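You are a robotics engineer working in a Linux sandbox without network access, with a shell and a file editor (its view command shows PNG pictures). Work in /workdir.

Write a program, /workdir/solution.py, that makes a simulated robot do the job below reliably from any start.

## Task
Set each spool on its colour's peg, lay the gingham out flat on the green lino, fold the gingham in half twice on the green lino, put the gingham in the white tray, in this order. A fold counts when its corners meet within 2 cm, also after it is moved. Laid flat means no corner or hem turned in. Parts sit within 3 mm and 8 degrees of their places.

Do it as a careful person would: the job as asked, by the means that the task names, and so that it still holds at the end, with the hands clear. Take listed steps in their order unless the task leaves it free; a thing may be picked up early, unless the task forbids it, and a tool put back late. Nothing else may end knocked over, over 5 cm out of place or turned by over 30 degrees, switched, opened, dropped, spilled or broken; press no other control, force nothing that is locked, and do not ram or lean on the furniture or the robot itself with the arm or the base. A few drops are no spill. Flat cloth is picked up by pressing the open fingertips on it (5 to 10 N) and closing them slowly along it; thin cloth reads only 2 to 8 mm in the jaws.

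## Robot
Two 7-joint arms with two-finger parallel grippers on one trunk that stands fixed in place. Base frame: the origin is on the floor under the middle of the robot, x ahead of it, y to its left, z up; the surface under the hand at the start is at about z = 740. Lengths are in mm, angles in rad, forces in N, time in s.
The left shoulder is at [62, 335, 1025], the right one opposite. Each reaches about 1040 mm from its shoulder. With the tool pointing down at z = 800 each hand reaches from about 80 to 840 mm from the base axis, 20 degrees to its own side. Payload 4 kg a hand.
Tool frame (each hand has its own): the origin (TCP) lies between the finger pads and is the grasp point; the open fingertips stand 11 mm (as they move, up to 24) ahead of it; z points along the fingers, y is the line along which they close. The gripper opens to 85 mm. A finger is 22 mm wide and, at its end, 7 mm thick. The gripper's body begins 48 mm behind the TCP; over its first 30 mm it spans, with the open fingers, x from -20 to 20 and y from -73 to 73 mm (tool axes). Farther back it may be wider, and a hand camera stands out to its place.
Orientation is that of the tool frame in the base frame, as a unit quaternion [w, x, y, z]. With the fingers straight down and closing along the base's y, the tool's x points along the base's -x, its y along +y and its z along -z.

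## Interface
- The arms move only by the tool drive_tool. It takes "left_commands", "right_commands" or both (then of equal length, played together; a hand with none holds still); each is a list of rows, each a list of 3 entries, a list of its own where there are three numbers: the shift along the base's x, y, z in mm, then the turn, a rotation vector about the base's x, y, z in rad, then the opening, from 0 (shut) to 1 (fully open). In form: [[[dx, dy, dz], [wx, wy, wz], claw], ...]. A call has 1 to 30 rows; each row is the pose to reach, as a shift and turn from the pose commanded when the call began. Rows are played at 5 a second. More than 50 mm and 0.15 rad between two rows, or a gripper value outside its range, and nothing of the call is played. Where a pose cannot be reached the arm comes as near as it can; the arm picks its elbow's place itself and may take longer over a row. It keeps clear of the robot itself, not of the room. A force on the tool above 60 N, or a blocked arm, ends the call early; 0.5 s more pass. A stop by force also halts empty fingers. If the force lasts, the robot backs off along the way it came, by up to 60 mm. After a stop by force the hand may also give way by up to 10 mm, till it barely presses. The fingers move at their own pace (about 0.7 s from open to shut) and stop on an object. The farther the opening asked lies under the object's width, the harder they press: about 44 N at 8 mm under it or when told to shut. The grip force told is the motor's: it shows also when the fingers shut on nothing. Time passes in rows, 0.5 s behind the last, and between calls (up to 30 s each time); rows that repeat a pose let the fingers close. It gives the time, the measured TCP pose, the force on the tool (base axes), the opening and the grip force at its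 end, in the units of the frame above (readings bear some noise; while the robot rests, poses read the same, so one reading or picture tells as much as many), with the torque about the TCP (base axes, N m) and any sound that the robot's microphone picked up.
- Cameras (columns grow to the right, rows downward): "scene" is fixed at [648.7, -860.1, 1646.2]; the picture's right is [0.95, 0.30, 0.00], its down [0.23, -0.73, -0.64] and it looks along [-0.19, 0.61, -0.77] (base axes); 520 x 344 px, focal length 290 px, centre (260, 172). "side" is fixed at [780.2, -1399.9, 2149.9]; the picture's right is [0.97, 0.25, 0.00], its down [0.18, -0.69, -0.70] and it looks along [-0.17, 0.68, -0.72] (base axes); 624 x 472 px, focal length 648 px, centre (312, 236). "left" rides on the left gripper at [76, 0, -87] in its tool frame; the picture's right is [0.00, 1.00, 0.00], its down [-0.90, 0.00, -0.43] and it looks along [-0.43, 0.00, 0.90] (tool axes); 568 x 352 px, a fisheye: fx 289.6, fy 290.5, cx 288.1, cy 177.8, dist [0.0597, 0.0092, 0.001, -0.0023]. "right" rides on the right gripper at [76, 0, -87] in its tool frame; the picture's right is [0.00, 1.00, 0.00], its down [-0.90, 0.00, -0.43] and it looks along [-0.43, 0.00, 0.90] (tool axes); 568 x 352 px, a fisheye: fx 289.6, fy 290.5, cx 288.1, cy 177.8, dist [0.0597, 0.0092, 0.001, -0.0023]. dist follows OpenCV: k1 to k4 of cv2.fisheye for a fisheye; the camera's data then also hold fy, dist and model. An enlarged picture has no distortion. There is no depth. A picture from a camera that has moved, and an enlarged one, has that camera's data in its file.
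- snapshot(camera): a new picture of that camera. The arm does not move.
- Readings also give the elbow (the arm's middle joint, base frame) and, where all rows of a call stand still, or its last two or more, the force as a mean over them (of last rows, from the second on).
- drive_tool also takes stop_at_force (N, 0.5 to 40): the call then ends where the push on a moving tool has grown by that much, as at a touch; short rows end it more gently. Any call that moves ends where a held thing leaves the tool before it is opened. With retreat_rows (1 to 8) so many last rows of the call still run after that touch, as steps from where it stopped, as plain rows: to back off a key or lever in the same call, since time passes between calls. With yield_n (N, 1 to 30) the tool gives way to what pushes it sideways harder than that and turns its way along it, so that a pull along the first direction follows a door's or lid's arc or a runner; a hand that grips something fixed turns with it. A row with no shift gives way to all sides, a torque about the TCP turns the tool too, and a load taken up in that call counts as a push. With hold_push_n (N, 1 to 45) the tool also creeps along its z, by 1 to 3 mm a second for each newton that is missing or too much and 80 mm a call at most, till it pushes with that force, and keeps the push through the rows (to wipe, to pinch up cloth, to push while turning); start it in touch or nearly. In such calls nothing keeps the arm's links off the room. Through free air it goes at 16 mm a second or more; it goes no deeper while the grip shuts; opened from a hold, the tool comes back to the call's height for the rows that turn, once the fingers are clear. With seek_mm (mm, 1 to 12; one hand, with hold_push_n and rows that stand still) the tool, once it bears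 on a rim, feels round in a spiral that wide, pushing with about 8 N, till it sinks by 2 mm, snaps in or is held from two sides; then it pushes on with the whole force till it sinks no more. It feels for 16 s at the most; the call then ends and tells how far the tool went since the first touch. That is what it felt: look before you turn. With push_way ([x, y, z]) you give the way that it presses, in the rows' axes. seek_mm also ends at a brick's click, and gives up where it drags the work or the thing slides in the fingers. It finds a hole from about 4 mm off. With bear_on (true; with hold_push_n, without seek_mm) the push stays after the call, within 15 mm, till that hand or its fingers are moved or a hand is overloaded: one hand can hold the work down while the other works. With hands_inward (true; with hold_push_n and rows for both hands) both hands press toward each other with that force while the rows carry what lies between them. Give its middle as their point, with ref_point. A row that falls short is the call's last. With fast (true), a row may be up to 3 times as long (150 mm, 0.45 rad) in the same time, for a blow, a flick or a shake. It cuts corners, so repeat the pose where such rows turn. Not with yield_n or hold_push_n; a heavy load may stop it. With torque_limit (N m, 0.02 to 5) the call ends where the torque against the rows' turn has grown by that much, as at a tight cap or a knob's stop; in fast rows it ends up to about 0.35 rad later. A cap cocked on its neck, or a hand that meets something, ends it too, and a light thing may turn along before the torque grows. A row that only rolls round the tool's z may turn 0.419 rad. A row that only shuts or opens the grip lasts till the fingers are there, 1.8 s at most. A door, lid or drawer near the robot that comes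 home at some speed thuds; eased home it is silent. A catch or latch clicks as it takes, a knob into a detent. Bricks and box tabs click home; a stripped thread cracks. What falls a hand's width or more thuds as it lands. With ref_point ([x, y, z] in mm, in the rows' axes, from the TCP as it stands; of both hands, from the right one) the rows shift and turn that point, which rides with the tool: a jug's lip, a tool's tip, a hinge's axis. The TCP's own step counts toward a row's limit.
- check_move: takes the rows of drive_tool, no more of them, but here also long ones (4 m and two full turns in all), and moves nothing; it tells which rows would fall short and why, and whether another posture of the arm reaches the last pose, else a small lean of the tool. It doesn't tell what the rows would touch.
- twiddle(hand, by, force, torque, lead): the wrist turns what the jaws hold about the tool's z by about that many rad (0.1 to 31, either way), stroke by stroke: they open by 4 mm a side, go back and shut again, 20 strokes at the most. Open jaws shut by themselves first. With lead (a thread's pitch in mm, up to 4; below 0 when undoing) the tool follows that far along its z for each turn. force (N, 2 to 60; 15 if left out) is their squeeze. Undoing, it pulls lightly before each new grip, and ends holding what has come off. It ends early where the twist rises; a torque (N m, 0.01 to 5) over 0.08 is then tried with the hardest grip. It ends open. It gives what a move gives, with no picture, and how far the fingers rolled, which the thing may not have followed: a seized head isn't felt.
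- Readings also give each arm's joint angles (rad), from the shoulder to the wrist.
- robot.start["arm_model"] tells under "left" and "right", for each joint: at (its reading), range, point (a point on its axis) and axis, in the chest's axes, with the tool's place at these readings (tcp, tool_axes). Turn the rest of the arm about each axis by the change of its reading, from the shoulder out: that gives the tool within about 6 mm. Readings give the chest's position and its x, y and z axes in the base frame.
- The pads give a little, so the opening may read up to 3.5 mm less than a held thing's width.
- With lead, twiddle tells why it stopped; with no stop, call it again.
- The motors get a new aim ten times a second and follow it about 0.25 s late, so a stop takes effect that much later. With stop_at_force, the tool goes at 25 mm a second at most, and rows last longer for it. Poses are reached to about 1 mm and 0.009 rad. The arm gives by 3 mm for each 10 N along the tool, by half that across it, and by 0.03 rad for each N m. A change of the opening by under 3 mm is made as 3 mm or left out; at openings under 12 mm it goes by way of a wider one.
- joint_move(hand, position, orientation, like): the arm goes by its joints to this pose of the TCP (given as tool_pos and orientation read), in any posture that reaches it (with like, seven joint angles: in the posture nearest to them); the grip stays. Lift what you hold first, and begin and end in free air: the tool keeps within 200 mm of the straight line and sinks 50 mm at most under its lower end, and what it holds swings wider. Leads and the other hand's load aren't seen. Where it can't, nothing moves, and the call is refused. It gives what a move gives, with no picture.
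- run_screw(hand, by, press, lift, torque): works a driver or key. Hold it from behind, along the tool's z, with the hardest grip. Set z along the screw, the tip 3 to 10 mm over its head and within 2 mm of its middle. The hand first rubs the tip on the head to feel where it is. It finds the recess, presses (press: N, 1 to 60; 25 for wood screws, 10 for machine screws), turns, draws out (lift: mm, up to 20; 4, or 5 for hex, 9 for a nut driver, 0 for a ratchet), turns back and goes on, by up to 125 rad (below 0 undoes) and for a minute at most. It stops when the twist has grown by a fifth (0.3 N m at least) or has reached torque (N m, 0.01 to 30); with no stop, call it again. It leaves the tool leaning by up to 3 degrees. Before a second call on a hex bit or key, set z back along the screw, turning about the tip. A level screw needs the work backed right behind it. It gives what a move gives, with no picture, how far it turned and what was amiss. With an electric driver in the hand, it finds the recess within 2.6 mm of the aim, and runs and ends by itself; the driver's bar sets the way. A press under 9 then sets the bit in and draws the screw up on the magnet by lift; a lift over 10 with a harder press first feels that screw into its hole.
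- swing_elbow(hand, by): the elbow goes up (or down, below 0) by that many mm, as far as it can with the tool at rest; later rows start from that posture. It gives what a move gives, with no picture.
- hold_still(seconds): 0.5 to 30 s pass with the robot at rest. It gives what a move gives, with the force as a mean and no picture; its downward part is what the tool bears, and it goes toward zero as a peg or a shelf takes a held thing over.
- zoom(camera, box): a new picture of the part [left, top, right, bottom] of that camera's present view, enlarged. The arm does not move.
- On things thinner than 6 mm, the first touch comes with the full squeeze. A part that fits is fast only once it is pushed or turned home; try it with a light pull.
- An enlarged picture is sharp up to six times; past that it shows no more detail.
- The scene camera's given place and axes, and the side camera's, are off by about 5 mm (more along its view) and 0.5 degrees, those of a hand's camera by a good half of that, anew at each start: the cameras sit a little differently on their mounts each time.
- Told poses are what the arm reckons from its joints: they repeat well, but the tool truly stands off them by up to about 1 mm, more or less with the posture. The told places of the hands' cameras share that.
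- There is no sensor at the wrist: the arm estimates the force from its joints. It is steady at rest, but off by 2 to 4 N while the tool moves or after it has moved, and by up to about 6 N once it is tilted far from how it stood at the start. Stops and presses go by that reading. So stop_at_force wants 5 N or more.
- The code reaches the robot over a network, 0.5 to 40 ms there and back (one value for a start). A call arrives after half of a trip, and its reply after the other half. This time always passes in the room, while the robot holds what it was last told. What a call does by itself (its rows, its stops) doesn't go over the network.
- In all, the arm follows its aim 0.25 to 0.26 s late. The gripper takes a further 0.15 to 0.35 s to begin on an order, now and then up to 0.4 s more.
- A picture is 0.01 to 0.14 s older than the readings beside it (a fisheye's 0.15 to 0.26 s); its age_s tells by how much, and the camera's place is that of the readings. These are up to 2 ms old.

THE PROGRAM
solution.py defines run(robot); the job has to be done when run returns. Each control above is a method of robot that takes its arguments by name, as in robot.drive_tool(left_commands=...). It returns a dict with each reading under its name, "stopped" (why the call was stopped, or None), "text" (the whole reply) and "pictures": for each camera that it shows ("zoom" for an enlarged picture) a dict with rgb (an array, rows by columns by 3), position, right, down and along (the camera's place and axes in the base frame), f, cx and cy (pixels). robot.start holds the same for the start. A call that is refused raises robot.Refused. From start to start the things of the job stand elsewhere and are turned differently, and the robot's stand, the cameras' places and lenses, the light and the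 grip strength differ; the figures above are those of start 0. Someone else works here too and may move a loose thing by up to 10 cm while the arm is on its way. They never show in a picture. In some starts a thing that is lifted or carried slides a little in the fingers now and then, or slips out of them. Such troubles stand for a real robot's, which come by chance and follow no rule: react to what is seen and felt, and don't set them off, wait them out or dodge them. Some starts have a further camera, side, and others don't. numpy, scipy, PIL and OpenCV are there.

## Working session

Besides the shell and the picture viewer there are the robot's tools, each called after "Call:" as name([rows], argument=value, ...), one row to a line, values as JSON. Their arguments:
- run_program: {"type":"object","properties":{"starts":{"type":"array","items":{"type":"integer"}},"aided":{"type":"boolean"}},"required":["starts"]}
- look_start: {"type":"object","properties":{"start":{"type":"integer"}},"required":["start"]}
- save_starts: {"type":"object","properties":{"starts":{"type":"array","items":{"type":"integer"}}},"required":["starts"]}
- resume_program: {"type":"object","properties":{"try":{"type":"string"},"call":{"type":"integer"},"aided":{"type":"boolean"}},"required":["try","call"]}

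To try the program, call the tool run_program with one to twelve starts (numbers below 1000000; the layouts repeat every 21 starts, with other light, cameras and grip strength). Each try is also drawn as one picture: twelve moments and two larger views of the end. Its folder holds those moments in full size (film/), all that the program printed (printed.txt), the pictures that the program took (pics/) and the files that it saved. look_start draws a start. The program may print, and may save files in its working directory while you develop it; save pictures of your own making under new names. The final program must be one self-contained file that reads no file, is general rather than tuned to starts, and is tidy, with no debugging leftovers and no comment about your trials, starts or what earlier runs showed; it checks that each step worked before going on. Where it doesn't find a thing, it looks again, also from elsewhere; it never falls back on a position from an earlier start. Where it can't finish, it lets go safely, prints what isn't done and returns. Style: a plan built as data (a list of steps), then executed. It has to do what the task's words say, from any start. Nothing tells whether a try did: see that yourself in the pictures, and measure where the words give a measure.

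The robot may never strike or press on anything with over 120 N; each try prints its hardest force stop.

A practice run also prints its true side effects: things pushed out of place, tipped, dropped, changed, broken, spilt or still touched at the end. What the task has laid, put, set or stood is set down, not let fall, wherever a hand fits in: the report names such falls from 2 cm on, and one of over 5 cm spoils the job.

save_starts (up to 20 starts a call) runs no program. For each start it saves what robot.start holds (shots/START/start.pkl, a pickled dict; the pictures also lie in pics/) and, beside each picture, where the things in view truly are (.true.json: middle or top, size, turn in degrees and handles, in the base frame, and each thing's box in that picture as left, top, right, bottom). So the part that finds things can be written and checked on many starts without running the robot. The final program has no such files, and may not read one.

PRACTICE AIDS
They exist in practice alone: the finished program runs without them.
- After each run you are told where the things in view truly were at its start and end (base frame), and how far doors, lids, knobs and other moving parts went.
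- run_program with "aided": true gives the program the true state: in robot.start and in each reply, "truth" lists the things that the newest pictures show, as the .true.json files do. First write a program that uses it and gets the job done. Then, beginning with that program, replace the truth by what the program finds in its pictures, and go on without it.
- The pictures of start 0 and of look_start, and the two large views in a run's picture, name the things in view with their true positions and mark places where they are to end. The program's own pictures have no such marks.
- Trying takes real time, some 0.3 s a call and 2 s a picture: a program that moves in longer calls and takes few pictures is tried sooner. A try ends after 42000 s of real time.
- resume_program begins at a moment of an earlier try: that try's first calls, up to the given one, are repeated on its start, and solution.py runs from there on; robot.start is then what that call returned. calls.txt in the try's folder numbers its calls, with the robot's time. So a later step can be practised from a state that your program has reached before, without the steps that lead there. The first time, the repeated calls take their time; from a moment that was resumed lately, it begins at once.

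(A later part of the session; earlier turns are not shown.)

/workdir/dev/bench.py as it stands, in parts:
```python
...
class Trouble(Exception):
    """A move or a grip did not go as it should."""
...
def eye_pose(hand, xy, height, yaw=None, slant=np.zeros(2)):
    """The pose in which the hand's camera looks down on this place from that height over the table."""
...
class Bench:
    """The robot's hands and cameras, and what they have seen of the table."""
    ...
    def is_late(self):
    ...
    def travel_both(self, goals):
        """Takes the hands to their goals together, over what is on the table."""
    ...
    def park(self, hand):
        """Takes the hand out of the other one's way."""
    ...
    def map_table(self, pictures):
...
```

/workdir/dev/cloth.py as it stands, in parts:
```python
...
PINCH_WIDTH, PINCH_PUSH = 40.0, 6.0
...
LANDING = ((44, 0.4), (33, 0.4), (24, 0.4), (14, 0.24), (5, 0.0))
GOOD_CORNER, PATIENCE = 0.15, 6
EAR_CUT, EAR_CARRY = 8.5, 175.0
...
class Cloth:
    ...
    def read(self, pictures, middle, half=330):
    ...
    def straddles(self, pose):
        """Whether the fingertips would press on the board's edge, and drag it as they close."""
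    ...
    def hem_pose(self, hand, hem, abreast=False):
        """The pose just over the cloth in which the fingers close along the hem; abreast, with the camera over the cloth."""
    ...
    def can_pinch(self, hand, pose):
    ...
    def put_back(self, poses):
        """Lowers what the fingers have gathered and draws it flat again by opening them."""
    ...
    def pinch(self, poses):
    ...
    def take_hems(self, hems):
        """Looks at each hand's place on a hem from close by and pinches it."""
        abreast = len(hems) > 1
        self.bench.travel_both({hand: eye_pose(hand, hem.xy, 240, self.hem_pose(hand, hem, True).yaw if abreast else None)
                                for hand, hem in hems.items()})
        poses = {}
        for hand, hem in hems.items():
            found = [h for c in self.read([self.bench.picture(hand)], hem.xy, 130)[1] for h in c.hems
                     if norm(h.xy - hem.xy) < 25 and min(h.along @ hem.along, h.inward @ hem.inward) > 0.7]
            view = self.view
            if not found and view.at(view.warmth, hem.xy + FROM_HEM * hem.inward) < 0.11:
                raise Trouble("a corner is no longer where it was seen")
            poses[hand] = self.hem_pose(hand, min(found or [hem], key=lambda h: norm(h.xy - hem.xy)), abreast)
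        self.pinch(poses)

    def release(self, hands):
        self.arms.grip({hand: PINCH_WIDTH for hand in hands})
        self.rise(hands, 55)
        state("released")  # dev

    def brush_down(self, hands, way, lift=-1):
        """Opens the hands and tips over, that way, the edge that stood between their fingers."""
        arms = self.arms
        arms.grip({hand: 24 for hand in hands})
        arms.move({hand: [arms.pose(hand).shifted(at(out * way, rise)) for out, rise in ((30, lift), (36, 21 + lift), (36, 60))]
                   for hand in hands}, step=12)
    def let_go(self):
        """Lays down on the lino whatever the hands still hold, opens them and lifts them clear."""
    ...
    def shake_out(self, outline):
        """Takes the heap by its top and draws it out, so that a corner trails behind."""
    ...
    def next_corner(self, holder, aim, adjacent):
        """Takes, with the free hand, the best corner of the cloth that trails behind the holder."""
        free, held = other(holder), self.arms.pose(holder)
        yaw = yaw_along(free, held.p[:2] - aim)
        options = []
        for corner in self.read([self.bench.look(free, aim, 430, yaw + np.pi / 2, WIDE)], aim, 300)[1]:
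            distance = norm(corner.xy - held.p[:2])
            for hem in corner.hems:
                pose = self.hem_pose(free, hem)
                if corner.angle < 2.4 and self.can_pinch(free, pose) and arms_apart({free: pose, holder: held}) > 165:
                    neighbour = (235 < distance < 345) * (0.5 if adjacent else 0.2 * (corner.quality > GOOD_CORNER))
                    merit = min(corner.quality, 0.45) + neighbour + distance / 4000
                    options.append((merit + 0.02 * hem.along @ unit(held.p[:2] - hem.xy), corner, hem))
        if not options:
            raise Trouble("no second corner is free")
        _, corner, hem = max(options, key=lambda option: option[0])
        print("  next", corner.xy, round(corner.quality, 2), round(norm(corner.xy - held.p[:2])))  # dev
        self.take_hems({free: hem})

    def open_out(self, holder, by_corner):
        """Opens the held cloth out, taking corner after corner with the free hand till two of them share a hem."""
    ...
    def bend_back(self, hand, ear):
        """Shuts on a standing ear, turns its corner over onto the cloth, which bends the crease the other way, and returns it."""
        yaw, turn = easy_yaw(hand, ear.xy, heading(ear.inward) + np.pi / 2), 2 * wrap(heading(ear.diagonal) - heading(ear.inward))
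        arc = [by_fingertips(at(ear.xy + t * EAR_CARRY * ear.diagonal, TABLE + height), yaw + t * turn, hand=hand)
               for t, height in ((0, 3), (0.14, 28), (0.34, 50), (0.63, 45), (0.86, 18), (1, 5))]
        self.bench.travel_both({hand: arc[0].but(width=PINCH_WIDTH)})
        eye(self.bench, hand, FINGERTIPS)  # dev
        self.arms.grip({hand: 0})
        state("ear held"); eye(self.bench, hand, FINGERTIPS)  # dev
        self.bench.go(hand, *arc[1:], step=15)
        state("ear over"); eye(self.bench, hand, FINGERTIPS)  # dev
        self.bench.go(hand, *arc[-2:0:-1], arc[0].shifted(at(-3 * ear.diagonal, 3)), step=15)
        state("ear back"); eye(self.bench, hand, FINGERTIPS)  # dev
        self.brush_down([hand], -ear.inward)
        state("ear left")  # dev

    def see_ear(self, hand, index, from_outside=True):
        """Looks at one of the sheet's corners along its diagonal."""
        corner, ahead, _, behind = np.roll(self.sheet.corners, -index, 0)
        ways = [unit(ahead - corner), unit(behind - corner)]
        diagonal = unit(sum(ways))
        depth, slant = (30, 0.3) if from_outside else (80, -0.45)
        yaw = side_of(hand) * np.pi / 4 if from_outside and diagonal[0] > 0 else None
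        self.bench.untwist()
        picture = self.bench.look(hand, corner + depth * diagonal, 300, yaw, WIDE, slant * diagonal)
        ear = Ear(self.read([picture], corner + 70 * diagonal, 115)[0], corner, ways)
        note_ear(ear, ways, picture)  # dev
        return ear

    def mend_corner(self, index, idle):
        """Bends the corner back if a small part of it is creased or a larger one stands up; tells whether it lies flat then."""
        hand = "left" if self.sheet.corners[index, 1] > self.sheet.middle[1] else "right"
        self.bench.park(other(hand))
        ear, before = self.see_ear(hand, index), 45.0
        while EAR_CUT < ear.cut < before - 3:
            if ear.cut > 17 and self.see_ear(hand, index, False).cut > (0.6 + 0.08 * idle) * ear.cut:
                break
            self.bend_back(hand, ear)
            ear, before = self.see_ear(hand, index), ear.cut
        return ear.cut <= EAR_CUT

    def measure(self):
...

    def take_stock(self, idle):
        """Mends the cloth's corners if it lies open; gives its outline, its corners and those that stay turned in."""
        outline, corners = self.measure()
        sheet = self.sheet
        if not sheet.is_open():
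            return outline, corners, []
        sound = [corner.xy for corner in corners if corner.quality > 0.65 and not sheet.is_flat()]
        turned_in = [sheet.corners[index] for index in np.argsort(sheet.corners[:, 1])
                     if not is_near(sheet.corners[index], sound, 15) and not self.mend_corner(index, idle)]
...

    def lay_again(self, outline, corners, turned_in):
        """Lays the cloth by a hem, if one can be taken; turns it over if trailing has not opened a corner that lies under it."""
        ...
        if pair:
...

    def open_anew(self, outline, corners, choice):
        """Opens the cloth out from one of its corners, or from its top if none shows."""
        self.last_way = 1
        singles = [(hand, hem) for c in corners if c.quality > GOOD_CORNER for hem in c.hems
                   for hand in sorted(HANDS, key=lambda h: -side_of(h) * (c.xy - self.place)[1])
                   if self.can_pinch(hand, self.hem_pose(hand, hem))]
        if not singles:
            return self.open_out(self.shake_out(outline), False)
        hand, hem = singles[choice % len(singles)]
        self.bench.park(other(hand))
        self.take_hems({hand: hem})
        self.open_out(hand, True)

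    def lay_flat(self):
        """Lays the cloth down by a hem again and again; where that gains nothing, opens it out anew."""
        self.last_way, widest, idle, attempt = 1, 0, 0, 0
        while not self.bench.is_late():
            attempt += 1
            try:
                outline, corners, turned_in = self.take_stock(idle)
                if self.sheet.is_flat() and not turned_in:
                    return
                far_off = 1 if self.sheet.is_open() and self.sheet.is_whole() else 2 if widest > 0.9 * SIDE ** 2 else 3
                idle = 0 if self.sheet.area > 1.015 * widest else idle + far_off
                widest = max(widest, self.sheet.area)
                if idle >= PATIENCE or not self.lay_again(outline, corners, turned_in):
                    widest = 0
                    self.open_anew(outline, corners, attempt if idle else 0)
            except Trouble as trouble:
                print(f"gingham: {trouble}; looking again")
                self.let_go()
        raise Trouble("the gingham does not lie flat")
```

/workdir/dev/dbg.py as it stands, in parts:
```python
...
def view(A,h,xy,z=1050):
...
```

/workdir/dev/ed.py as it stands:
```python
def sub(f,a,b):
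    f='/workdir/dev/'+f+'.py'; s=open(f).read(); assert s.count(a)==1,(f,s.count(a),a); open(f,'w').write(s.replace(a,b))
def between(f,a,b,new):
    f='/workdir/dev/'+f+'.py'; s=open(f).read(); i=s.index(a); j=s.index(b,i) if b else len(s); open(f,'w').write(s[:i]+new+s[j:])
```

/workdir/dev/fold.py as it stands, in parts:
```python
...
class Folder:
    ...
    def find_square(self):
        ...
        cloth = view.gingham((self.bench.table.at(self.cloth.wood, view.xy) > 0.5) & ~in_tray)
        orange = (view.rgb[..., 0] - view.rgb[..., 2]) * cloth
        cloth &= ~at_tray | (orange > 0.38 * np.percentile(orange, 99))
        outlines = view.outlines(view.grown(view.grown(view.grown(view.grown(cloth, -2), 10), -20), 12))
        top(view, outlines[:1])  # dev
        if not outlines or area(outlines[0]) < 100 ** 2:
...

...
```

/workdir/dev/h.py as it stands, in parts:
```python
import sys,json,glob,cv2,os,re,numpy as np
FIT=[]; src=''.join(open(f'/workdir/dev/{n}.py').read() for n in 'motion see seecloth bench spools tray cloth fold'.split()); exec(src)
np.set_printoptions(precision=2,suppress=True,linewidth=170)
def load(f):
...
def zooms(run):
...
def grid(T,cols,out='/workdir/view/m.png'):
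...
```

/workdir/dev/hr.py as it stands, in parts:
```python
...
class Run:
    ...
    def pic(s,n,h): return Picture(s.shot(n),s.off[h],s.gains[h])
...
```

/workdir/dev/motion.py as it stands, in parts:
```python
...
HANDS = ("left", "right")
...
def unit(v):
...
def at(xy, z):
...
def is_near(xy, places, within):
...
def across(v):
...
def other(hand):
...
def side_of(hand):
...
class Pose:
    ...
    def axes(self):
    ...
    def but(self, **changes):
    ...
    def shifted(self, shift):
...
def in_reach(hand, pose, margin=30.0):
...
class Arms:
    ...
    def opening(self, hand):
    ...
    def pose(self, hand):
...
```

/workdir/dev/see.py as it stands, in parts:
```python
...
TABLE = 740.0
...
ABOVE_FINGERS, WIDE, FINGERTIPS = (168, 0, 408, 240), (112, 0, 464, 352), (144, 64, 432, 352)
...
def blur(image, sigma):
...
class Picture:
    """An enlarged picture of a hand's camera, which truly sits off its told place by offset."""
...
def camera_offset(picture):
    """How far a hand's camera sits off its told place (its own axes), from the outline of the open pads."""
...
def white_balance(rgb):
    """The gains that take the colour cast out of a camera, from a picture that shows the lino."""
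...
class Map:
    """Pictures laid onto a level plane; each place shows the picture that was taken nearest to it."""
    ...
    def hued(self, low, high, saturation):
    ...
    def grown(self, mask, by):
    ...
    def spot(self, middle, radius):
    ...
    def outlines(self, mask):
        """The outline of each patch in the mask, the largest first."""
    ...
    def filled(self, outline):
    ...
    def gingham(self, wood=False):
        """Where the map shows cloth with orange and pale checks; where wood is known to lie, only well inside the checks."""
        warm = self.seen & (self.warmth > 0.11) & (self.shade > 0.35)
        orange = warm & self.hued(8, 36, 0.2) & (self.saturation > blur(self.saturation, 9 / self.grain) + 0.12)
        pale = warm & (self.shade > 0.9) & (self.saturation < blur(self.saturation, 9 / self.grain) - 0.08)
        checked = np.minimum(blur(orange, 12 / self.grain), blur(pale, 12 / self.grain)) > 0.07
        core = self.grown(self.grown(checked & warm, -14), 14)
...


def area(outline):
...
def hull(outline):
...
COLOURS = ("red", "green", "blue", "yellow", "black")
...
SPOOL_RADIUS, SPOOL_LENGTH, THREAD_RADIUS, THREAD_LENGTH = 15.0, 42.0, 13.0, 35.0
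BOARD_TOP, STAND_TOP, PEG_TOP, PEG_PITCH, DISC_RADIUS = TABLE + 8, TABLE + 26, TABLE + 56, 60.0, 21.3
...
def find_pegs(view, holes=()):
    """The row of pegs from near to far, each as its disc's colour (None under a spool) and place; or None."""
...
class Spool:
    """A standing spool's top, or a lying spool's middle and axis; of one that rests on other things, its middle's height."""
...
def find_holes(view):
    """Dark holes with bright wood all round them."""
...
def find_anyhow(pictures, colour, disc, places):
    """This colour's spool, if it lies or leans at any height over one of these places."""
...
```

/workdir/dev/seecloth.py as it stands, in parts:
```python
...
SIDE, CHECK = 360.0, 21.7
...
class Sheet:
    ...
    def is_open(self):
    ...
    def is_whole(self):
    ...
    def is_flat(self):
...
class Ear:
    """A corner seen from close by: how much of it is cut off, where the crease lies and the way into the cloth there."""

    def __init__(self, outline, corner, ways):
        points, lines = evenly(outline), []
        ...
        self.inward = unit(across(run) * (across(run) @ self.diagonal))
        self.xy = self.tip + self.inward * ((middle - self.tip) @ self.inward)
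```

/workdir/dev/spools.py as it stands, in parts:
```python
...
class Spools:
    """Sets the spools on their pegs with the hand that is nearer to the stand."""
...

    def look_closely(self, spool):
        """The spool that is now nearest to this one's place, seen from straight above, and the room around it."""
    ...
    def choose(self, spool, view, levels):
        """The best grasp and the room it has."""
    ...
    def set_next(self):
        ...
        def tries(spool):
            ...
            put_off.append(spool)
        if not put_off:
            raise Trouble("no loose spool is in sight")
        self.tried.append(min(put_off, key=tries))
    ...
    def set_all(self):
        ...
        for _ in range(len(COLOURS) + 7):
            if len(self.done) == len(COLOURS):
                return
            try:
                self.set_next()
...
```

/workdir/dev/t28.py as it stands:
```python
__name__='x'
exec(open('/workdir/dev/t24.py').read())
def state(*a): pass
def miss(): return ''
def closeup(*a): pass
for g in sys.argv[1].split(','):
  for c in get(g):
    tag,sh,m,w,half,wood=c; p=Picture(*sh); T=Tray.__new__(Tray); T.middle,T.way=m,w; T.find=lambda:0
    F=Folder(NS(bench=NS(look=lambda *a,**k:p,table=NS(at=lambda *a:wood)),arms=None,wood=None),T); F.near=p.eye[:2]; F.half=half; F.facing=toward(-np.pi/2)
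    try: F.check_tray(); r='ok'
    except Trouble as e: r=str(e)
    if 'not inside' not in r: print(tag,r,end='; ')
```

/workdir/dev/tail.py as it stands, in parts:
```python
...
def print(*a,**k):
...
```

View /workdir/view/m.png

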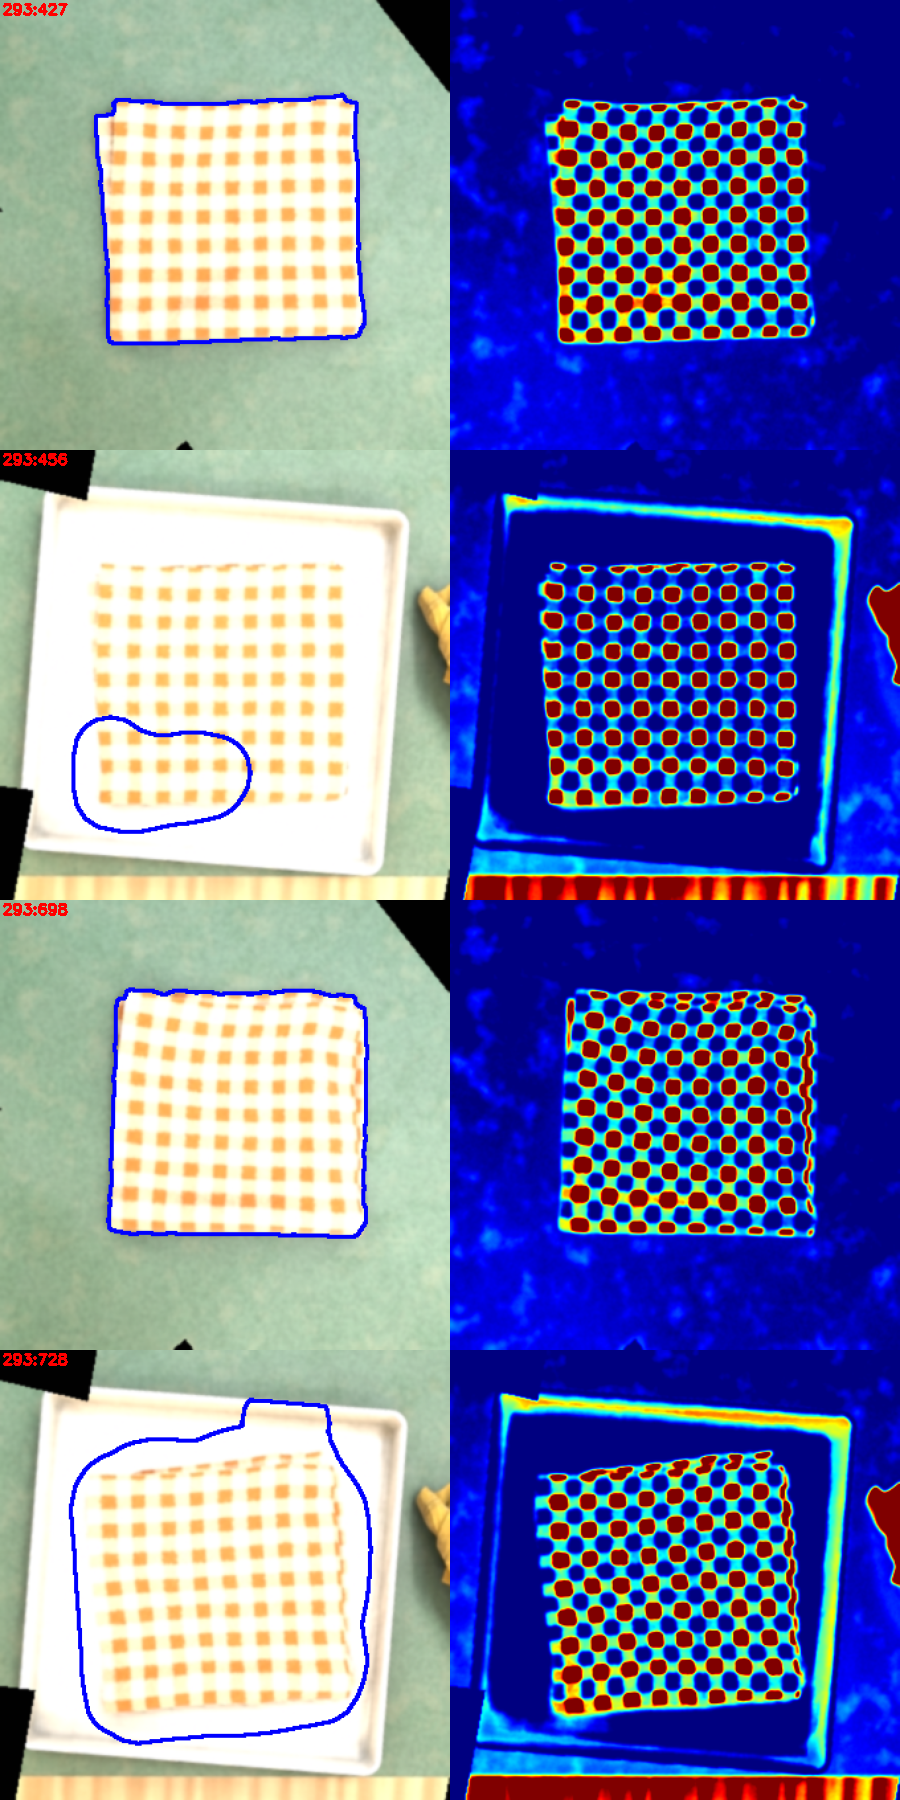

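```bash
cd /workdir && cp -r dev/cloth.py dev/cloth_249.bak && cp dev/spools.py dev/spools_249.bak && cp dev/fold.py dev/fold_249.bak && cp dev/see.py dev/see_249.bak && python3 - <<'E'
exec(open('dev/ed.py').read())
sub('see','''        orange = warm & self.hued(8, 36, 0.2) & (self.saturation > blur(self.saturation, 9 / self.grain) + 0.12)
        pale = warm & (self.shade > 0.9) & (self.saturation < blur(self.saturation, 9 / self.grain) - 0.08)
''','''        contrast = self.saturation - blur(self.saturation, 9 / self.grain)
        orange = warm & self.hued(8, np.where(self.rgb[..., 0] > 248, 44, 36), 0.2) & (contrast > 0.12)
        pale = warm & (self.shade > 0.9) & (contrast < -0.08)
''')
sub('fold','''        orange = (view.rgb[..., 0] - view.rgb[..., 2]) * cloth
        cloth &= ~at_tray | (orange > 0.38 * np.percentile(orange, 99))
''','''        orange = (view.rgb[..., 0] - view.rgb[..., 2]) * cloth
        half_tone = np.median(np.append(orange[view.grown(cloth, -30)], 0))
        cloth &= ~at_tray | (orange > min(0.38 * np.percentile(orange, 99), 0.9 * half_tone))
''')
E
cat > dev/t36.py <<'E'
exec(open('/workdir/dev/hr.py').read())
from multiprocessing import Pool
def one(r):
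    R=Run(r); v=R.table
    im=pic(v,640,r,v.outlines(v.gingham())); return cv2.resize(im,(250,400))
with Pool(6) as p: grid(p.map(one,['249_start293','249_start285','249_start290','246_start254','246_start259','249_start295']),6,'/workdir/view/m2.png')
E
(python3 dev/t36.py &  python3 dev/t28.py 245,246,249 | tr ';' '\n' | grep -v ' ok$' | tr '\n' ';' & python3 dev/t30.py 249 289,293 | grep -E '^(289|293)'; wait)
```

```text
289:396 u   8   6 v   5  10 flaw 8 blunt 5 slant 7 -3 beyond 400 off [   9. -429.]
289:427 u   3  10 v  -8  11 flaw 10 blunt 7 slant 8 -2 beyond -26 off [-1.  3.]
293:427 u   7  11 v   7   6 flaw 10 blunt 6 slant 1 -4 beyond 357 off [ -42. -383.]
293:456 u   2   6 v   9   4 flaw 8 blunt 9 slant 1 -3 beyond -19 off [4. 4.]
293:698 u   7   1 v   7   6 flaw 10 blunt 4 slant 5 -1 beyond 352 off [ -42. -382.]
293:728 u  24  -3 v   7  12 flaw 10 blunt 8 slant 8 -18 beyond 0 off [10.  3.]
 236:707 the corners do not meet; 236:1006 the corners no longer meet; 245:430 the corners do not meet; 247:939 the corners no longer meet; 250:456 the corners no longer meet; 254:507 the corners no longer meet; 258:387 the corners no longer meet; 289:427 the corners no longer meet; 293:728 the corners do not meet; ;
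```

View /workdir/view/m.png

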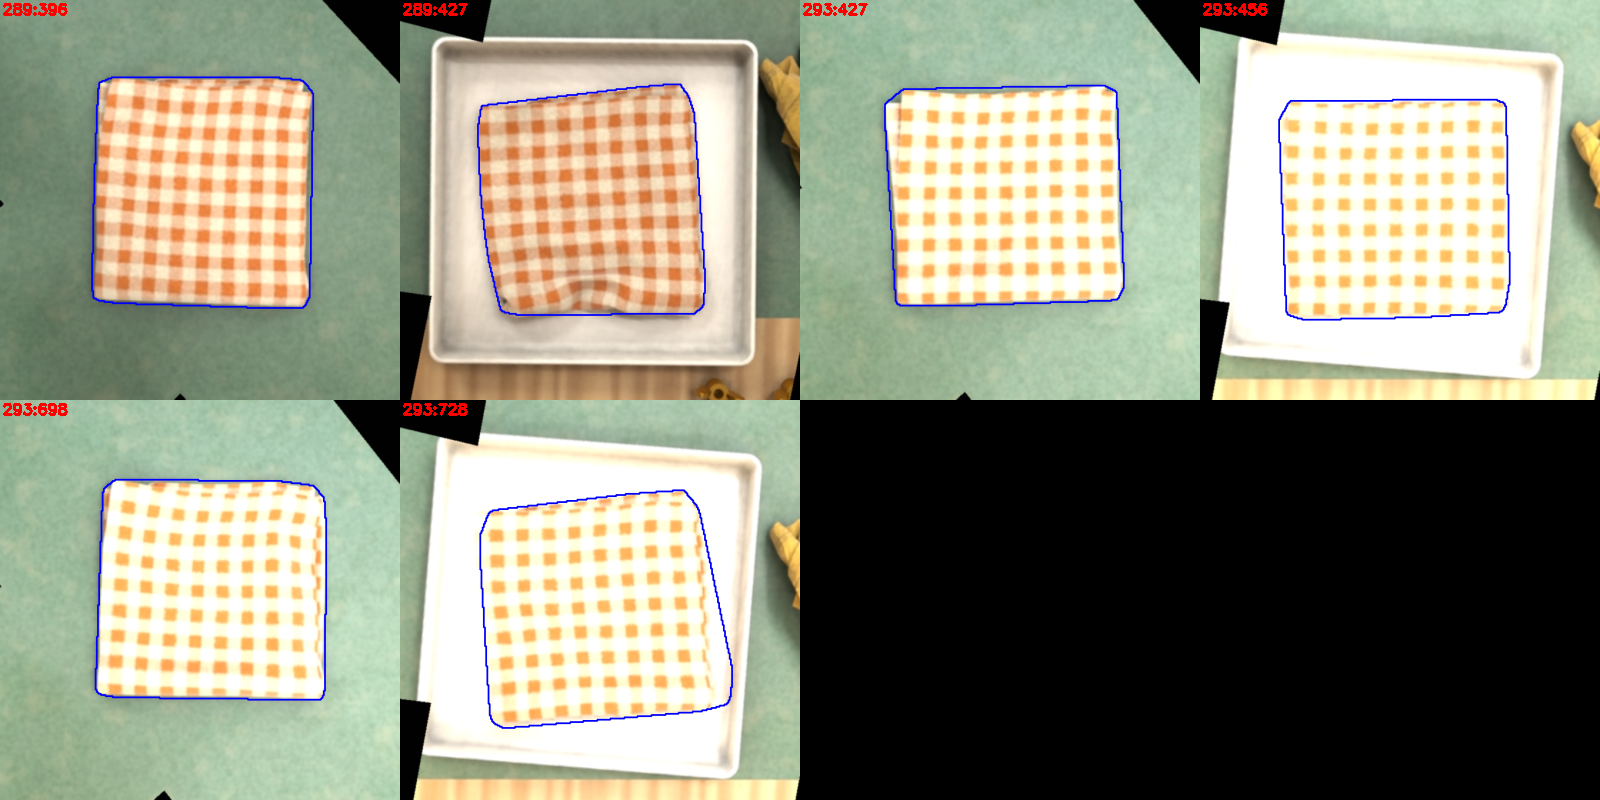

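View /workdir/view/m2.png

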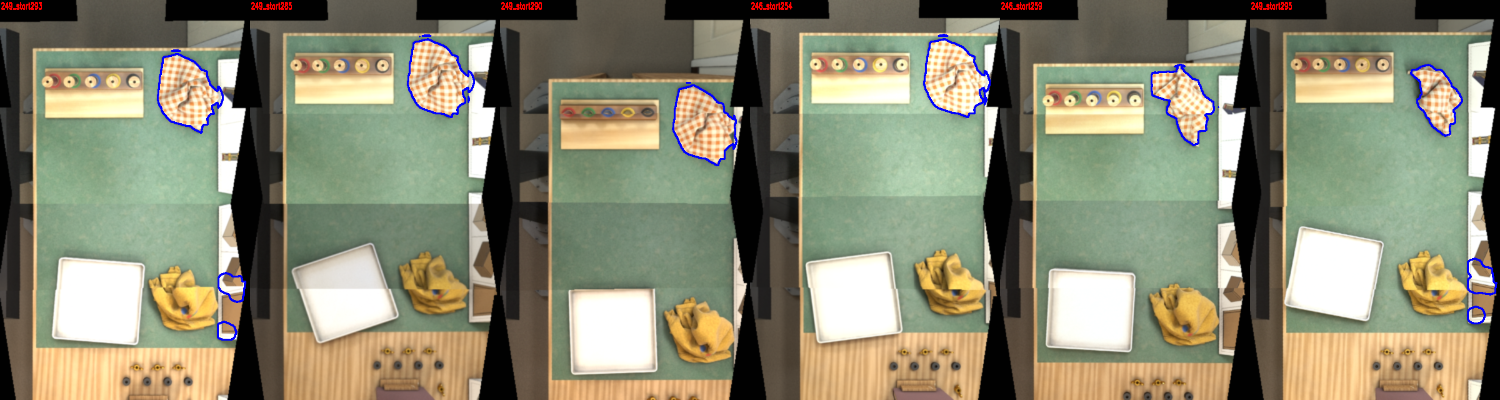

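```bash
cd /workdir && python3 - <<'E'
exec(open('dev/ed.py').read())
sub('fold','''        half_tone = np.median(np.append(orange[view.grown(cloth, -30)], 0))
        cloth &= ~at_tray | (orange > min(0.38 * np.percentile(orange, 99), 0.9 * half_tone))
''','''        full_tone, half_tone = np.percentile(orange, 99), np.median(np.append(orange[view.grown(cloth, -30)], 0))
        cloth &= ~at_tray | (orange > min(0.38 * full_tone, 0.9 * half_tone)) & view.grown(orange > 0.6 * full_tone, 14)
''')
E
python3 dev/t28.py 245,246,249 | tr ';' '\n' | grep -v ' ok$' | tr '\n' ';' & python3 dev/t29.py; wait; grep -v '^$' runs/249_start287/printed.txt | head -20 | cut -c1-200
```

```text
1715 [ 692.  255. 1116.] [array([621., 246.])] 1.0
1735 [ 396.  342. 1115.] [array([623., 251.])] 0.0
1741 [ 294.  214. 1065.] [array([622., 254.])] 0.0
1747 [ 499.  262. 1116.] [array([623., 250.])] 1.0
1753 [ 492.  256. 1115.] [array([623., 250.])] 1.0
1768 [ 692.  256. 1116.] [array([621., 246.])] 1.0
1788 [ 396.  343. 1116.] [array([624., 251.])] 0.0
 236:707 the corners do not meet; 236:1006 the corners no longer meet; 245:430 the corners do not meet; 247:939 the corners no longer meet; 250:456 the corners no longer meet; 254:507 the corners no longer meet; 258:387 the corners no longer meet; 289:427 the corners no longer meet; 293:728 the corners no longer meet; ;spools: the fingers missed the spool; looking again
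spools: stopped in row 7 (left hand): the held thing left the tool; the commanded pose is now the measured one; looking again
spools: no loose spool is in sight; looking again
spools: no loose spool is in sight; looking again
spools: no loose spool is in sight; looking again
spools: no loose spool is in sight; looking again
spools: no loose spool is in sight; looking again
spools: no loose spool is in sight; looking again
could not set each spool on its peg: not on their pegs: black
spools: no loose spool is in sight; looking again
spools: no loose spool is in sight; looking again
spools: no loose spool is in sight; looking again
spools: no loose spool is in sight; looking again
spools: no loose spool is in sight; looking again
spools: no loose spool is in sight; looking again
spools: no loose spool is in sight; looking again
spools: no loose spool is in sight; looking again
spools: no loose spool is in sight; looking again
spools: no loose spool is in sight; looking again
spools: no loose spool is in sight; looking again
```

View /workdir/view/m.png

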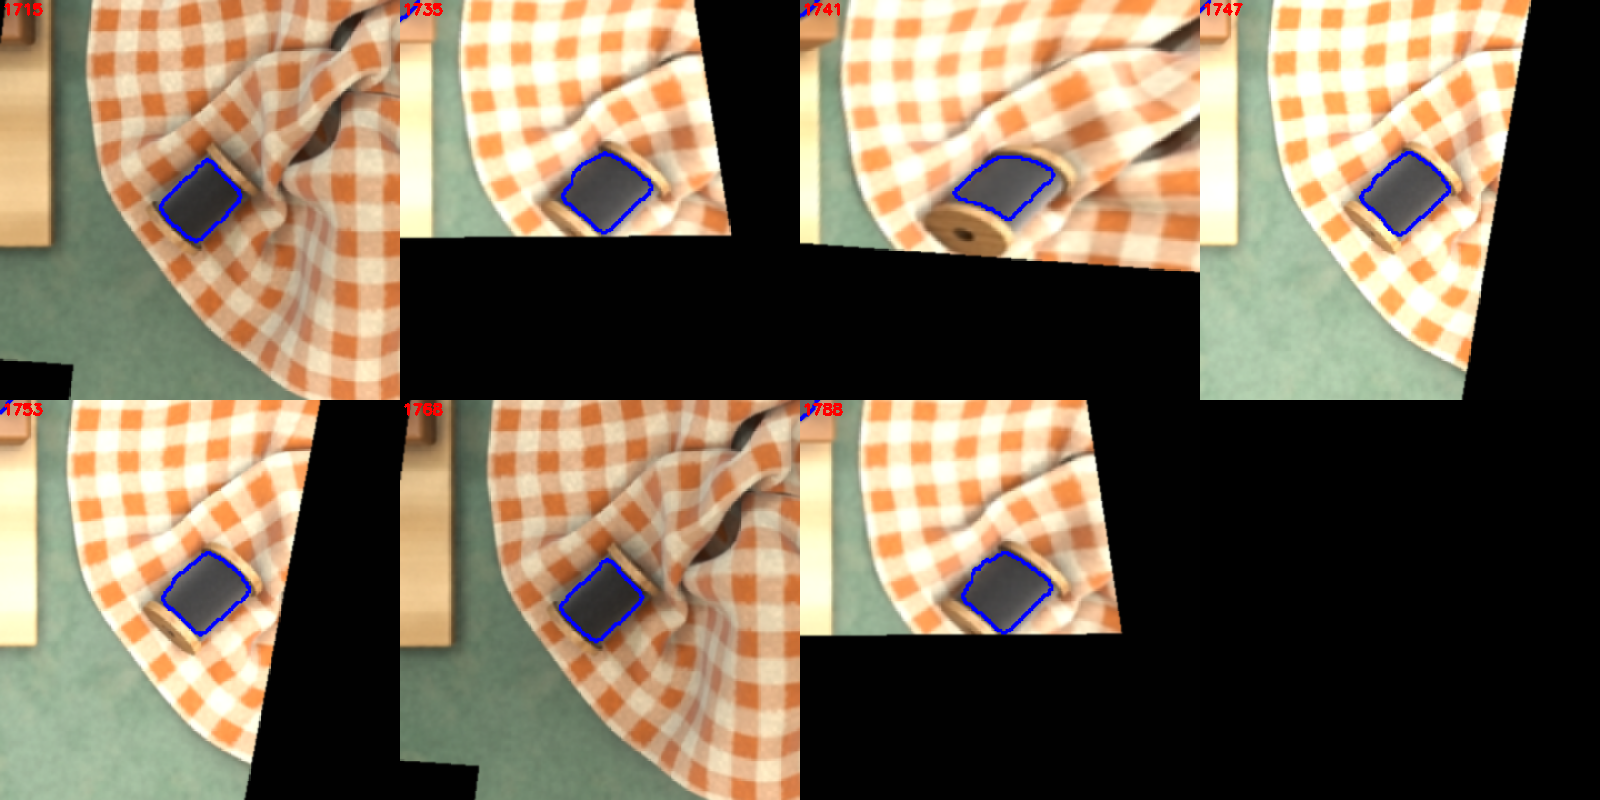

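```bash
cd /workdir; grep -n -A22 '^def in_reach' dev/motion.py; cat dev/mock.py | head -60; grep -n 'Ear(\|note_ear\|take_stock\|take_hems\|mend_corner' dev/*.py | grep -v '^dev/sol_\|^dev/cloth\|^dev/t[0-9]' | cut -c1-140 | head
```

```text
113:def in_reach(hand, pose, margin=30.0):
114-    arm = to_wrist(hand, pose)
115-    d = norm(arm)
116-    if not 265 < d < UPPER_ARM + FOREARM - margin:
117-        return False
118-    along = (d * d + UPPER_ARM ** 2 - FOREARM ** 2) / (2 * d)
119-    elbow = along * arm / d + np.sqrt(UPPER_ARM ** 2 - along ** 2) * unit(UP - arm * arm[2] / d ** 2)
120-    return unit(arm - elbow) @ pose.axes[:, 2] > np.cos(1.9)
121-
122-
123-def reachable(hand, pose):
124-    """The pose, with the tips leaning away from the shoulder as far as the arm needs."""
125-    outward = unit(pose.p[:2] - SHOULDER[hand][:2])
126-    for angle in np.arange(0, 1.3, 0.03):
127-        trial = pose.but(lean=pose.lean + angle * outward)
128-        if in_reach(hand, trial):
129-            return trial
130-    return pose
131-
132-
133-class Arms:
134-    """Moves the hands through absolute poses."""
135-
# kinematic dry run of the tidy build
import sys; sys.path.insert(0,'/workdir')
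from solution import *
import solution as S, pickle
np.set_printoptions(precision=1,suppress=True,linewidth=170)
class R:
    Refused=KeyError
    def __init__(s):
        s.start=s.now=dict(pickle.load(open('/workdir/shots/0/start.pkl','rb')),stopped=None); s.yaw={}; s.log=[]
    def put(s,h,p,M,w):
        x,y,z,q=Rotation.from_matrix(M).as_quat(); yaw,_=split_axes(M); old=s.yaw.get(h,mid_yaw(h,p)); s.yaw[h]=old+wrap(yaw-old)
        s.now=dict(s.now,**{h+'_tool_pos':list(p),h+'_orientation':[q,x,y,z],h+'_gripper_width':max(w,4),h+'_joint angles':[0,0,0,1,0,1,(mid_yaw(h,p)-s.yaw[h])*(1 if h=='left' else -1)]})
        s.log.append((h,p,norm(p-310*M[:,2]-SHOULDER[h])))
    def drive_tool(s,**k):
        for h in HANDS:
            if h+'_commands' in k:
                p=np.array(s.now[h+'_tool_pos']); w,x,y,z=s.now[h+'_orientation']; M=Rotation.from_quat([x,y,z,w]).as_matrix(); a,b=np.zeros(3),np.eye(3)
                for d,r,c in k[h+'_commands']:
                    assert norm(np.array(d)-a)<=50 and Rotation.from_matrix(rotation(r)@b.T).magnitude()<=0.15; a,b=np.array(d),rotation(r)
                    s.put(h,p+d,rotation(r)@M,c*85)
        return s.now
    def joint_move(s,hand,position,orientation,like):
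        w,x,y,z=orientation; s.yaw.pop(hand,0); s.put(hand,np.array(position),Rotation.from_quat([x,y,z,w]).as_matrix(),s.now[hand+'_gripper_width']); return s.now
    def hold_still(s,seconds): return s.now
r=R(); B=Bench(r); B.go_home(); sp,T=Spools(B),Tray(B); C=Cloth(B,sp,T); F=Folder(C,T)
sp.board,sp.way=np.array([443.,255]),np.array([1.,0]); C.place,C.far_end=np.array([510.,-40]),780
T.middle,T.way=np.array([392.,-366]),toward(np.radians(-77)); F.half=np.array([179.,188]); F.facing=toward(-np.pi/2)
sq=lambda a,b,c,d:np.vstack([np.linspace(p,q,200) for p,q in zip([(a,b),(c,b),(c,d),(a,d)],[(c,b),(c,d),(a,d),(a,b)])])
C.sheet=Sheet(sq(355,-60,535,125)); F.take_front(); print('held',fingertips(B.arms.pose('right'))); n=len(r.log); F.tow(); B.go_home()
print([ (p.round().tolist(),round(d)) for h,p,d in r.log[n:n+45:2]])
for y in (150,170,176,182,190,215):
    hem=Hem(np.array([400.,y]),np.array([1.,0]),np.array([0,-1.])); q=C.hem_pose('left',hem,True); print(y,q.p,C.straddles(q))
C.take_hems=lambda hems:C.pinch({h:C.hem_pose(h,m,True) for h,m in hems.items()})
for x,a in ((375,1),(650,-1)):
    C.lay_by_sides({h:Hem(np.array([x,-40+180*side_of(h)]),np.array([a,0.]),np.array([0,-side_of(h)])) for h in HANDS}); print(C.last_way,B.arms.pose('left').p,B.arms.pose('left').lean)
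dev/full.py:55:def note_ear(e,ways,p):
dev/mock.py:33:C.take_hems=lambda hems:C.pinch({h:C.hem_pose(h,m,True) for h,m in hems.items()})
```

```bash
cd /workdir && python3 - <<'E'
exec(open('dev/ed.py').read())
# spools on the cloth
sub('spools','''    def look_closely(self, spool):''','''    def search_cloth(self):
        """Yields the spools that have fallen onto the gingham, which it looks at from three sides."""
        table = self.bench.table
        for middle in map(centroid, table.outlines(table.gingham())[:1]):
            pictures = [self.bench.look(self.hand, middle, 380, None, WIDE, slant)
                        for slant in np.array([(0, 0), (0.35, 0.3), (0.35, -0.15)])]
            view = Map(pictures, TABLE + 15, middle, 240, 2.0)
            cloth = view.grown(view.gingham(), 15) | view.spot(middle, 40)
            for name in sorted(set(COLOURS) - self.done):
                yield from filter(None, [find_anyhow(pictures, name, self.pegs[name], view.xy[::2, ::2][cloth[::2, ::2]])])
            above, *aslant = (find_holes(Map([picture], TABLE + SPOOL_LENGTH + 3, middle, 200)) for picture in pictures)
            yield from (Spool(hole, None, TABLE + SPOOL_LENGTH / 2 + 3) for hole in above
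                        if view.at(cloth, hole) > 0.5 and is_near(hole, sum(aslant, []), 4))

    def look_closely(self, spool):''')
sub('spools','''        if not put_off:
            raise Trouble("no loose''','''        if all(tries(spool) for spool in put_off):
            put_off.extend(self.search_cloth())
        if not put_off:
            raise Trouble("no loose''')
sub('spools','''            if len(self.done) == len(COLOURS):
                return
            try:''','''            if len(self.done) == len(COLOURS) or self.bench.is_late():
                break
            try:''')
# ears
sub('seecloth','''    """A corner seen from close by: how much of it is cut off, where the crease lies and the way into the cloth there."""

    def __init__(self, outline, corner, ways):''','''    """A corner seen from close by: how much of it is cut off, where and how the crease lies, and whether a gap shows by it."""

    def __init__(self, view, outline, corner, ways):''')
sub('seecloth','''        self.xy = self.tip + self.inward * ((middle - self.tip) @ self.inward)
''','''        self.xy = self.tip + self.inward * ((middle - self.tip) @ self.inward)
        near, around = (view.rgb[view.grown(view.filled(outline), -2.5) & view.spot(self.xy, radius), 0] for radius in (22, 60))
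        self.gapes = len(near) > 9 and np.percentile(near, 2) < 0.72 * np.median(around)
''')
sub('cloth','''        ear = Ear(self.read([picture], corner + 70 * diagonal, 115)[0], corner, ways)
''','''        outline, _ = self.read([picture], corner + 70 * diagonal, 115)
        ear = Ear(self.view, outline, corner, ways)
''')
sub('cloth','''            if ear.cut > 17 and self.see_ear(hand, index, False).cut > (0.6 + 0.08 * idle) * ear.cut:
                break
            self.bend_back(hand, ear)
''','''            if ear.cut > 17:
                from_inside = self.see_ear(hand, index, False)
                if not from_inside.gapes and from_inside.cut > (0.6 + 0.08 * idle) * ear.cut:
                    break
            if not self.bend_back(hand, ear):
                break
''')
sub('cloth','''        self.bench.travel_both({hand: arc[0].but(width=PINCH_WIDTH)})
''','''        if self.straddles(arc[0].but(width=PINCH_WIDTH)):
            return False
        self.bench.travel_both({hand: arc[0].but(width=PINCH_WIDTH)})
''')
sub('cloth','''        state("ear left")  # dev
''','''        state("ear left")  # dev
        return True
''')
between('cloth','    def take_stock(self, idle):','    def lay_again(','''    def lies_open(self):
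        """Whether the cloth is spread out with all its corners on the lino."""
        table = self.bench.table
        return self.sheet.is_open() and table.at(table.grown(self.wood, -8), self.sheet.corners).max() < 0.5

    def mend_corners(self, corners, idle):
        """Looks closely at the corners and mends them; gives those that stay turned in."""
        sheet = self.sheet
        sound = [corner.xy for corner in corners if corner.quality > 0.65 and not sheet.is_flat()]
        return [sheet.corners[index] for index in np.argsort(sheet.corners[:, 1])
                if not is_near(sheet.corners[index], sound, 15) and not self.mend_corner(index, idle)]

''')
between('cloth','    def open_anew(self',None,'''    def open_anew(self, outline, corners, choice):
        """Opens the cloth out from one of its corners, rather one that has trailed, or from its top if none shows."""
        good = [c for c in corners if c.quality > GOOD_CORNER]
        trailing = [c for c in good if self.sheet.is_open() and self.last_way * (c.xy - self.sheet.middle)[0] < 0]
        self.last_way = 1
        singles = [(hand, c, hem) for c in trailing or good for hem in c.hems
                   for hand in sorted(HANDS, key=lambda h: -side_of(h) * (c.xy - self.place)[1])
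                   if self.can_pinch(hand, self.hem_pose(hand, hem))]
        if not singles:
            return self.open_out(self.shake_out(outline), False)
        hand, corner, hem = singles[choice % len(singles)]
        self.bench.park(other(hand))
        self.take_corner(hand, corner, hem, area(outline) > 0.92 * area(hull(outline)))
        self.open_out(hand, True)

    def lay_flat(self):
        """Lays the cloth down by a hem again and again; where that gains nothing, opens it out anew."""
        self.last_way, widest, idle, attempt, mishaps = 1, 0, 0, 0, 0
        while not self.bench.is_late():
            attempt += 1
            try:
                (outline, corners), turned_in = self.measure(), []
                if self.lies_open() and mishaps < 2:
                    turned_in = self.mend_corners(corners, idle)
                    outline, corners = self.measure()
                    if self.sheet.is_flat() and not turned_in:
                        return
                nearly_flat = self.sheet.is_open() and (self.sheet.is_whole() or widest > SIDE ** 2)
                far_off = 1 if nearly_flat else 2.5 if widest > 0.9 * SIDE ** 2 else 3.5
                idle = 0 if self.sheet.area > 1.015 * widest else idle + far_off
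                widest = max(widest, self.sheet.area)
                if idle >= PATIENCE or not self.lay_again(outline, corners, turned_in):
                    widest = 0
                    self.open_anew(outline, corners, attempt if idle or mishaps else 0)
                mishaps = 0
            except Trouble as trouble:
                print(f"gingham: {trouble}; looking again")
                mishaps += 1
                self.let_go()
        raise Trouble("the gingham does not lie flat")
''')
sub('cloth','GOOD_CORNER, PATIENCE = 0.15, 6','GOOD_CORNER, TWO_LAYERS, PATIENCE = 0.15, 3.05, 7')
sub('cloth','''        self.pinch(poses)

    def release(''','''        self.pinch(poses)
        return poses

    def take_corner(self, hand, corner, hem, stacked):
        """Pinches a corner; if a second one lies under it and comes along, once more farther in, to get only the upper one."""
        poses = self.take_hems({hand: hem})
        deeper = poses[hand].shifted(at(18 * hem.inward, 0))
        if stacked and corner.angle > 1.25 and self.arms.opening(hand) > TWO_LAYERS and self.can_pinch(hand, deeper):
            self.put_back(poses)
            self.pinch({hand: deeper})

    def release(''')
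sub('cloth','self.take_hems({free: hem})','self.take_corner(free, corner, hem, adjacent)')
E
grep -n -B1 -A4 'def is_near' dev/motion.py; sed -n 133,193p dev/motion.py; cat > dev/t37.py <<'E'
exec(open('/workdir/dev/h.py').read())
from types import SimpleNamespace as NS
import time
run='249_start287'; Z=zooms(run); J={n:json.load(open(f[:-3]+'json')) for n,f in Z.items()}; K=sorted(Z)
shot=lambda n:dict(J[n],rgb=cv2.imread(Z[n])[:,:,::-1]); g=white_balance(shot(K[0])['rgb']); off=camera_offset(Picture(shot(K[4]),np.zeros(3),g))
B=Bench.__new__(Bench); B.arms=None; B.map_table([Picture(shot(k),off,g) for k in K[:4]])
it=itertools.cycle([1715,1747,1735])
def look(hand,xy,h,yaw=None,box=None,slant=np.zeros(2)):
    p=eye_pose(hand,xy,h,yaw,slant); print('look',xy,p.p,in_reach(hand,p,10)); return Picture(shot(next(it)),off,g)
B.look=look
S=Spools(B); S.row=find_pegs(Map(B.overview,STAND_TOP,(540,-85),np.array([400,640]),2.0)); S.pegs=dict(S.row); S.stand=S.row[2][1]; S.way=unit(S.row[-1][1]-S.row[0][1]); S.board=S.stand-40*across(S.way)
t=time.time(); F=list(S.search_cloth()); print(time.time()-t,[(s.xy,s.axis,s.z) for s in F])
s,v,l=S.look_closely(F[0]); g_,room=S.choose(s,v,l); print(g_.use,g_.width,g_.in_hand,g_.pose.p,g_.pose.lean,g_.pose.axes[:,1],room)
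E
python3 dev/t37.py
```

```text
30-
31:def is_near(xy, places, within):
32-    return any(norm(xy - place) < within for place in places)
33-
34-
35-def heading(v):
class Arms:
    """Moves the hands through absolute poses."""

    def __init__(self, robot):
        self.robot, self.last = robot, robot.start
        self.asked = {h: 0.0 if self.last[h + "_finger_force"] > 5 else self.opening(h) for h in HANDS}

    def opening(self, hand):
        return min(float(self.last[hand + "_gripper_width"]), FULL_OPENING)

    def force(self, hand):
        return np.array(self.last[hand + "_force"], float)

    def pose(self, hand):
        w, x, y, z = self.last[hand + "_orientation"]
        yaw, lean = split_axes(Rotation.from_quat([x, y, z, w]).as_matrix())
        p = self.last[hand + "_tool_pos"]
        roll = self.last[hand + "_joint angles"][6] * (1 if hand == "left" else -1)
        guess = mid_yaw(hand, p) - roll
        return Pose(p, guess + wrap(yaw - guess), lean, self.asked[hand])

    def move(self, paths, step=45.0, turn=0.14, **options):
        """Takes each hand through its list of poses; the lists are equally long and played together."""
        now = {h: self.pose(h) for h in paths}
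        rows = {h: [] for h in paths}
        for goals in zip(*paths.values()):
            legs = [(now[h], goal) for h, goal in zip(paths, goals)]
            count = max(self.rows_needed(a, b, step, turn) for a, b in legs)
            for h, (a, b) in zip(paths, legs):
                rows[h] += [a.blend(b, (i + 1) / count) for i in range(count)]
                now[h] = b
        for first in range(0, len(next(iter(rows.values()))), 30):
            part = {h: rows[h][first:first + 30] for h in paths}
            self.last = self.robot.drive_tool(**{h + "_commands": self.encode(h, part[h]) for h in paths}, **options)
            self.asked.update({h: part[h][-1].width for h in paths})
            if self.last["stopped"]:
                return False
            if "hold_push_n" not in options and any(norm(self.pose(h).p - part[h][-1].p) > 8 for h in paths):
                return False
        return True

    @staticmethod
    def rows_needed(a, b, step, turn):
        tilt, roll = norm(b.lean - a.lean), abs(b.yaw - a.yaw)
        upright = max(norm(a.lean), norm(b.lean)) < 0.5
        angle = np.hypot(tilt, roll) * 1.05 if upright else tilt + roll
        return int(max(1, np.ceil(norm(b.p - a.p) / step), np.ceil(angle / turn)))

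    def encode(self, hand, poses):
        base = self.pose(hand)
        return [[(q.p - base.p).tolist(), Rotation.from_matrix(q.axes @ base.axes.T).as_rotvec().tolist(),
                 float(np.clip(q.width / FULL_OPENING, 0, 1))] for q in poses]

    def go(self, hand, *poses, **options):
        return self.move({hand: poses}, **options)

    def grip(self, widths):
        self.move({h: [self.pose(h).but(width=w)] for h, w in widths.items()})

    def rest(self, seconds=0.5):
        self.last = self.robot.hold_still(seconds=seconds)
look [664.46 284.15] [ 612.02  288.58 1017.16] True
look [664.46 284.15] [ 516.16  204.96 1010.92] True
look [664.46 284.15] [ 517.45  329.82 1005.89] True
2.4544334411621094 [(array([622.46, 248.15]), array([-0.71, -0.7 ]), np.float64(755.0))]
look [622.46 248.15] [570.45 256.21 907.16] True
lay 54 [ 0.  0. 24.] [622.46 248.15 779.  ] [-0.  0.] [-0.71 -0.7   0.  ] -8.0
```

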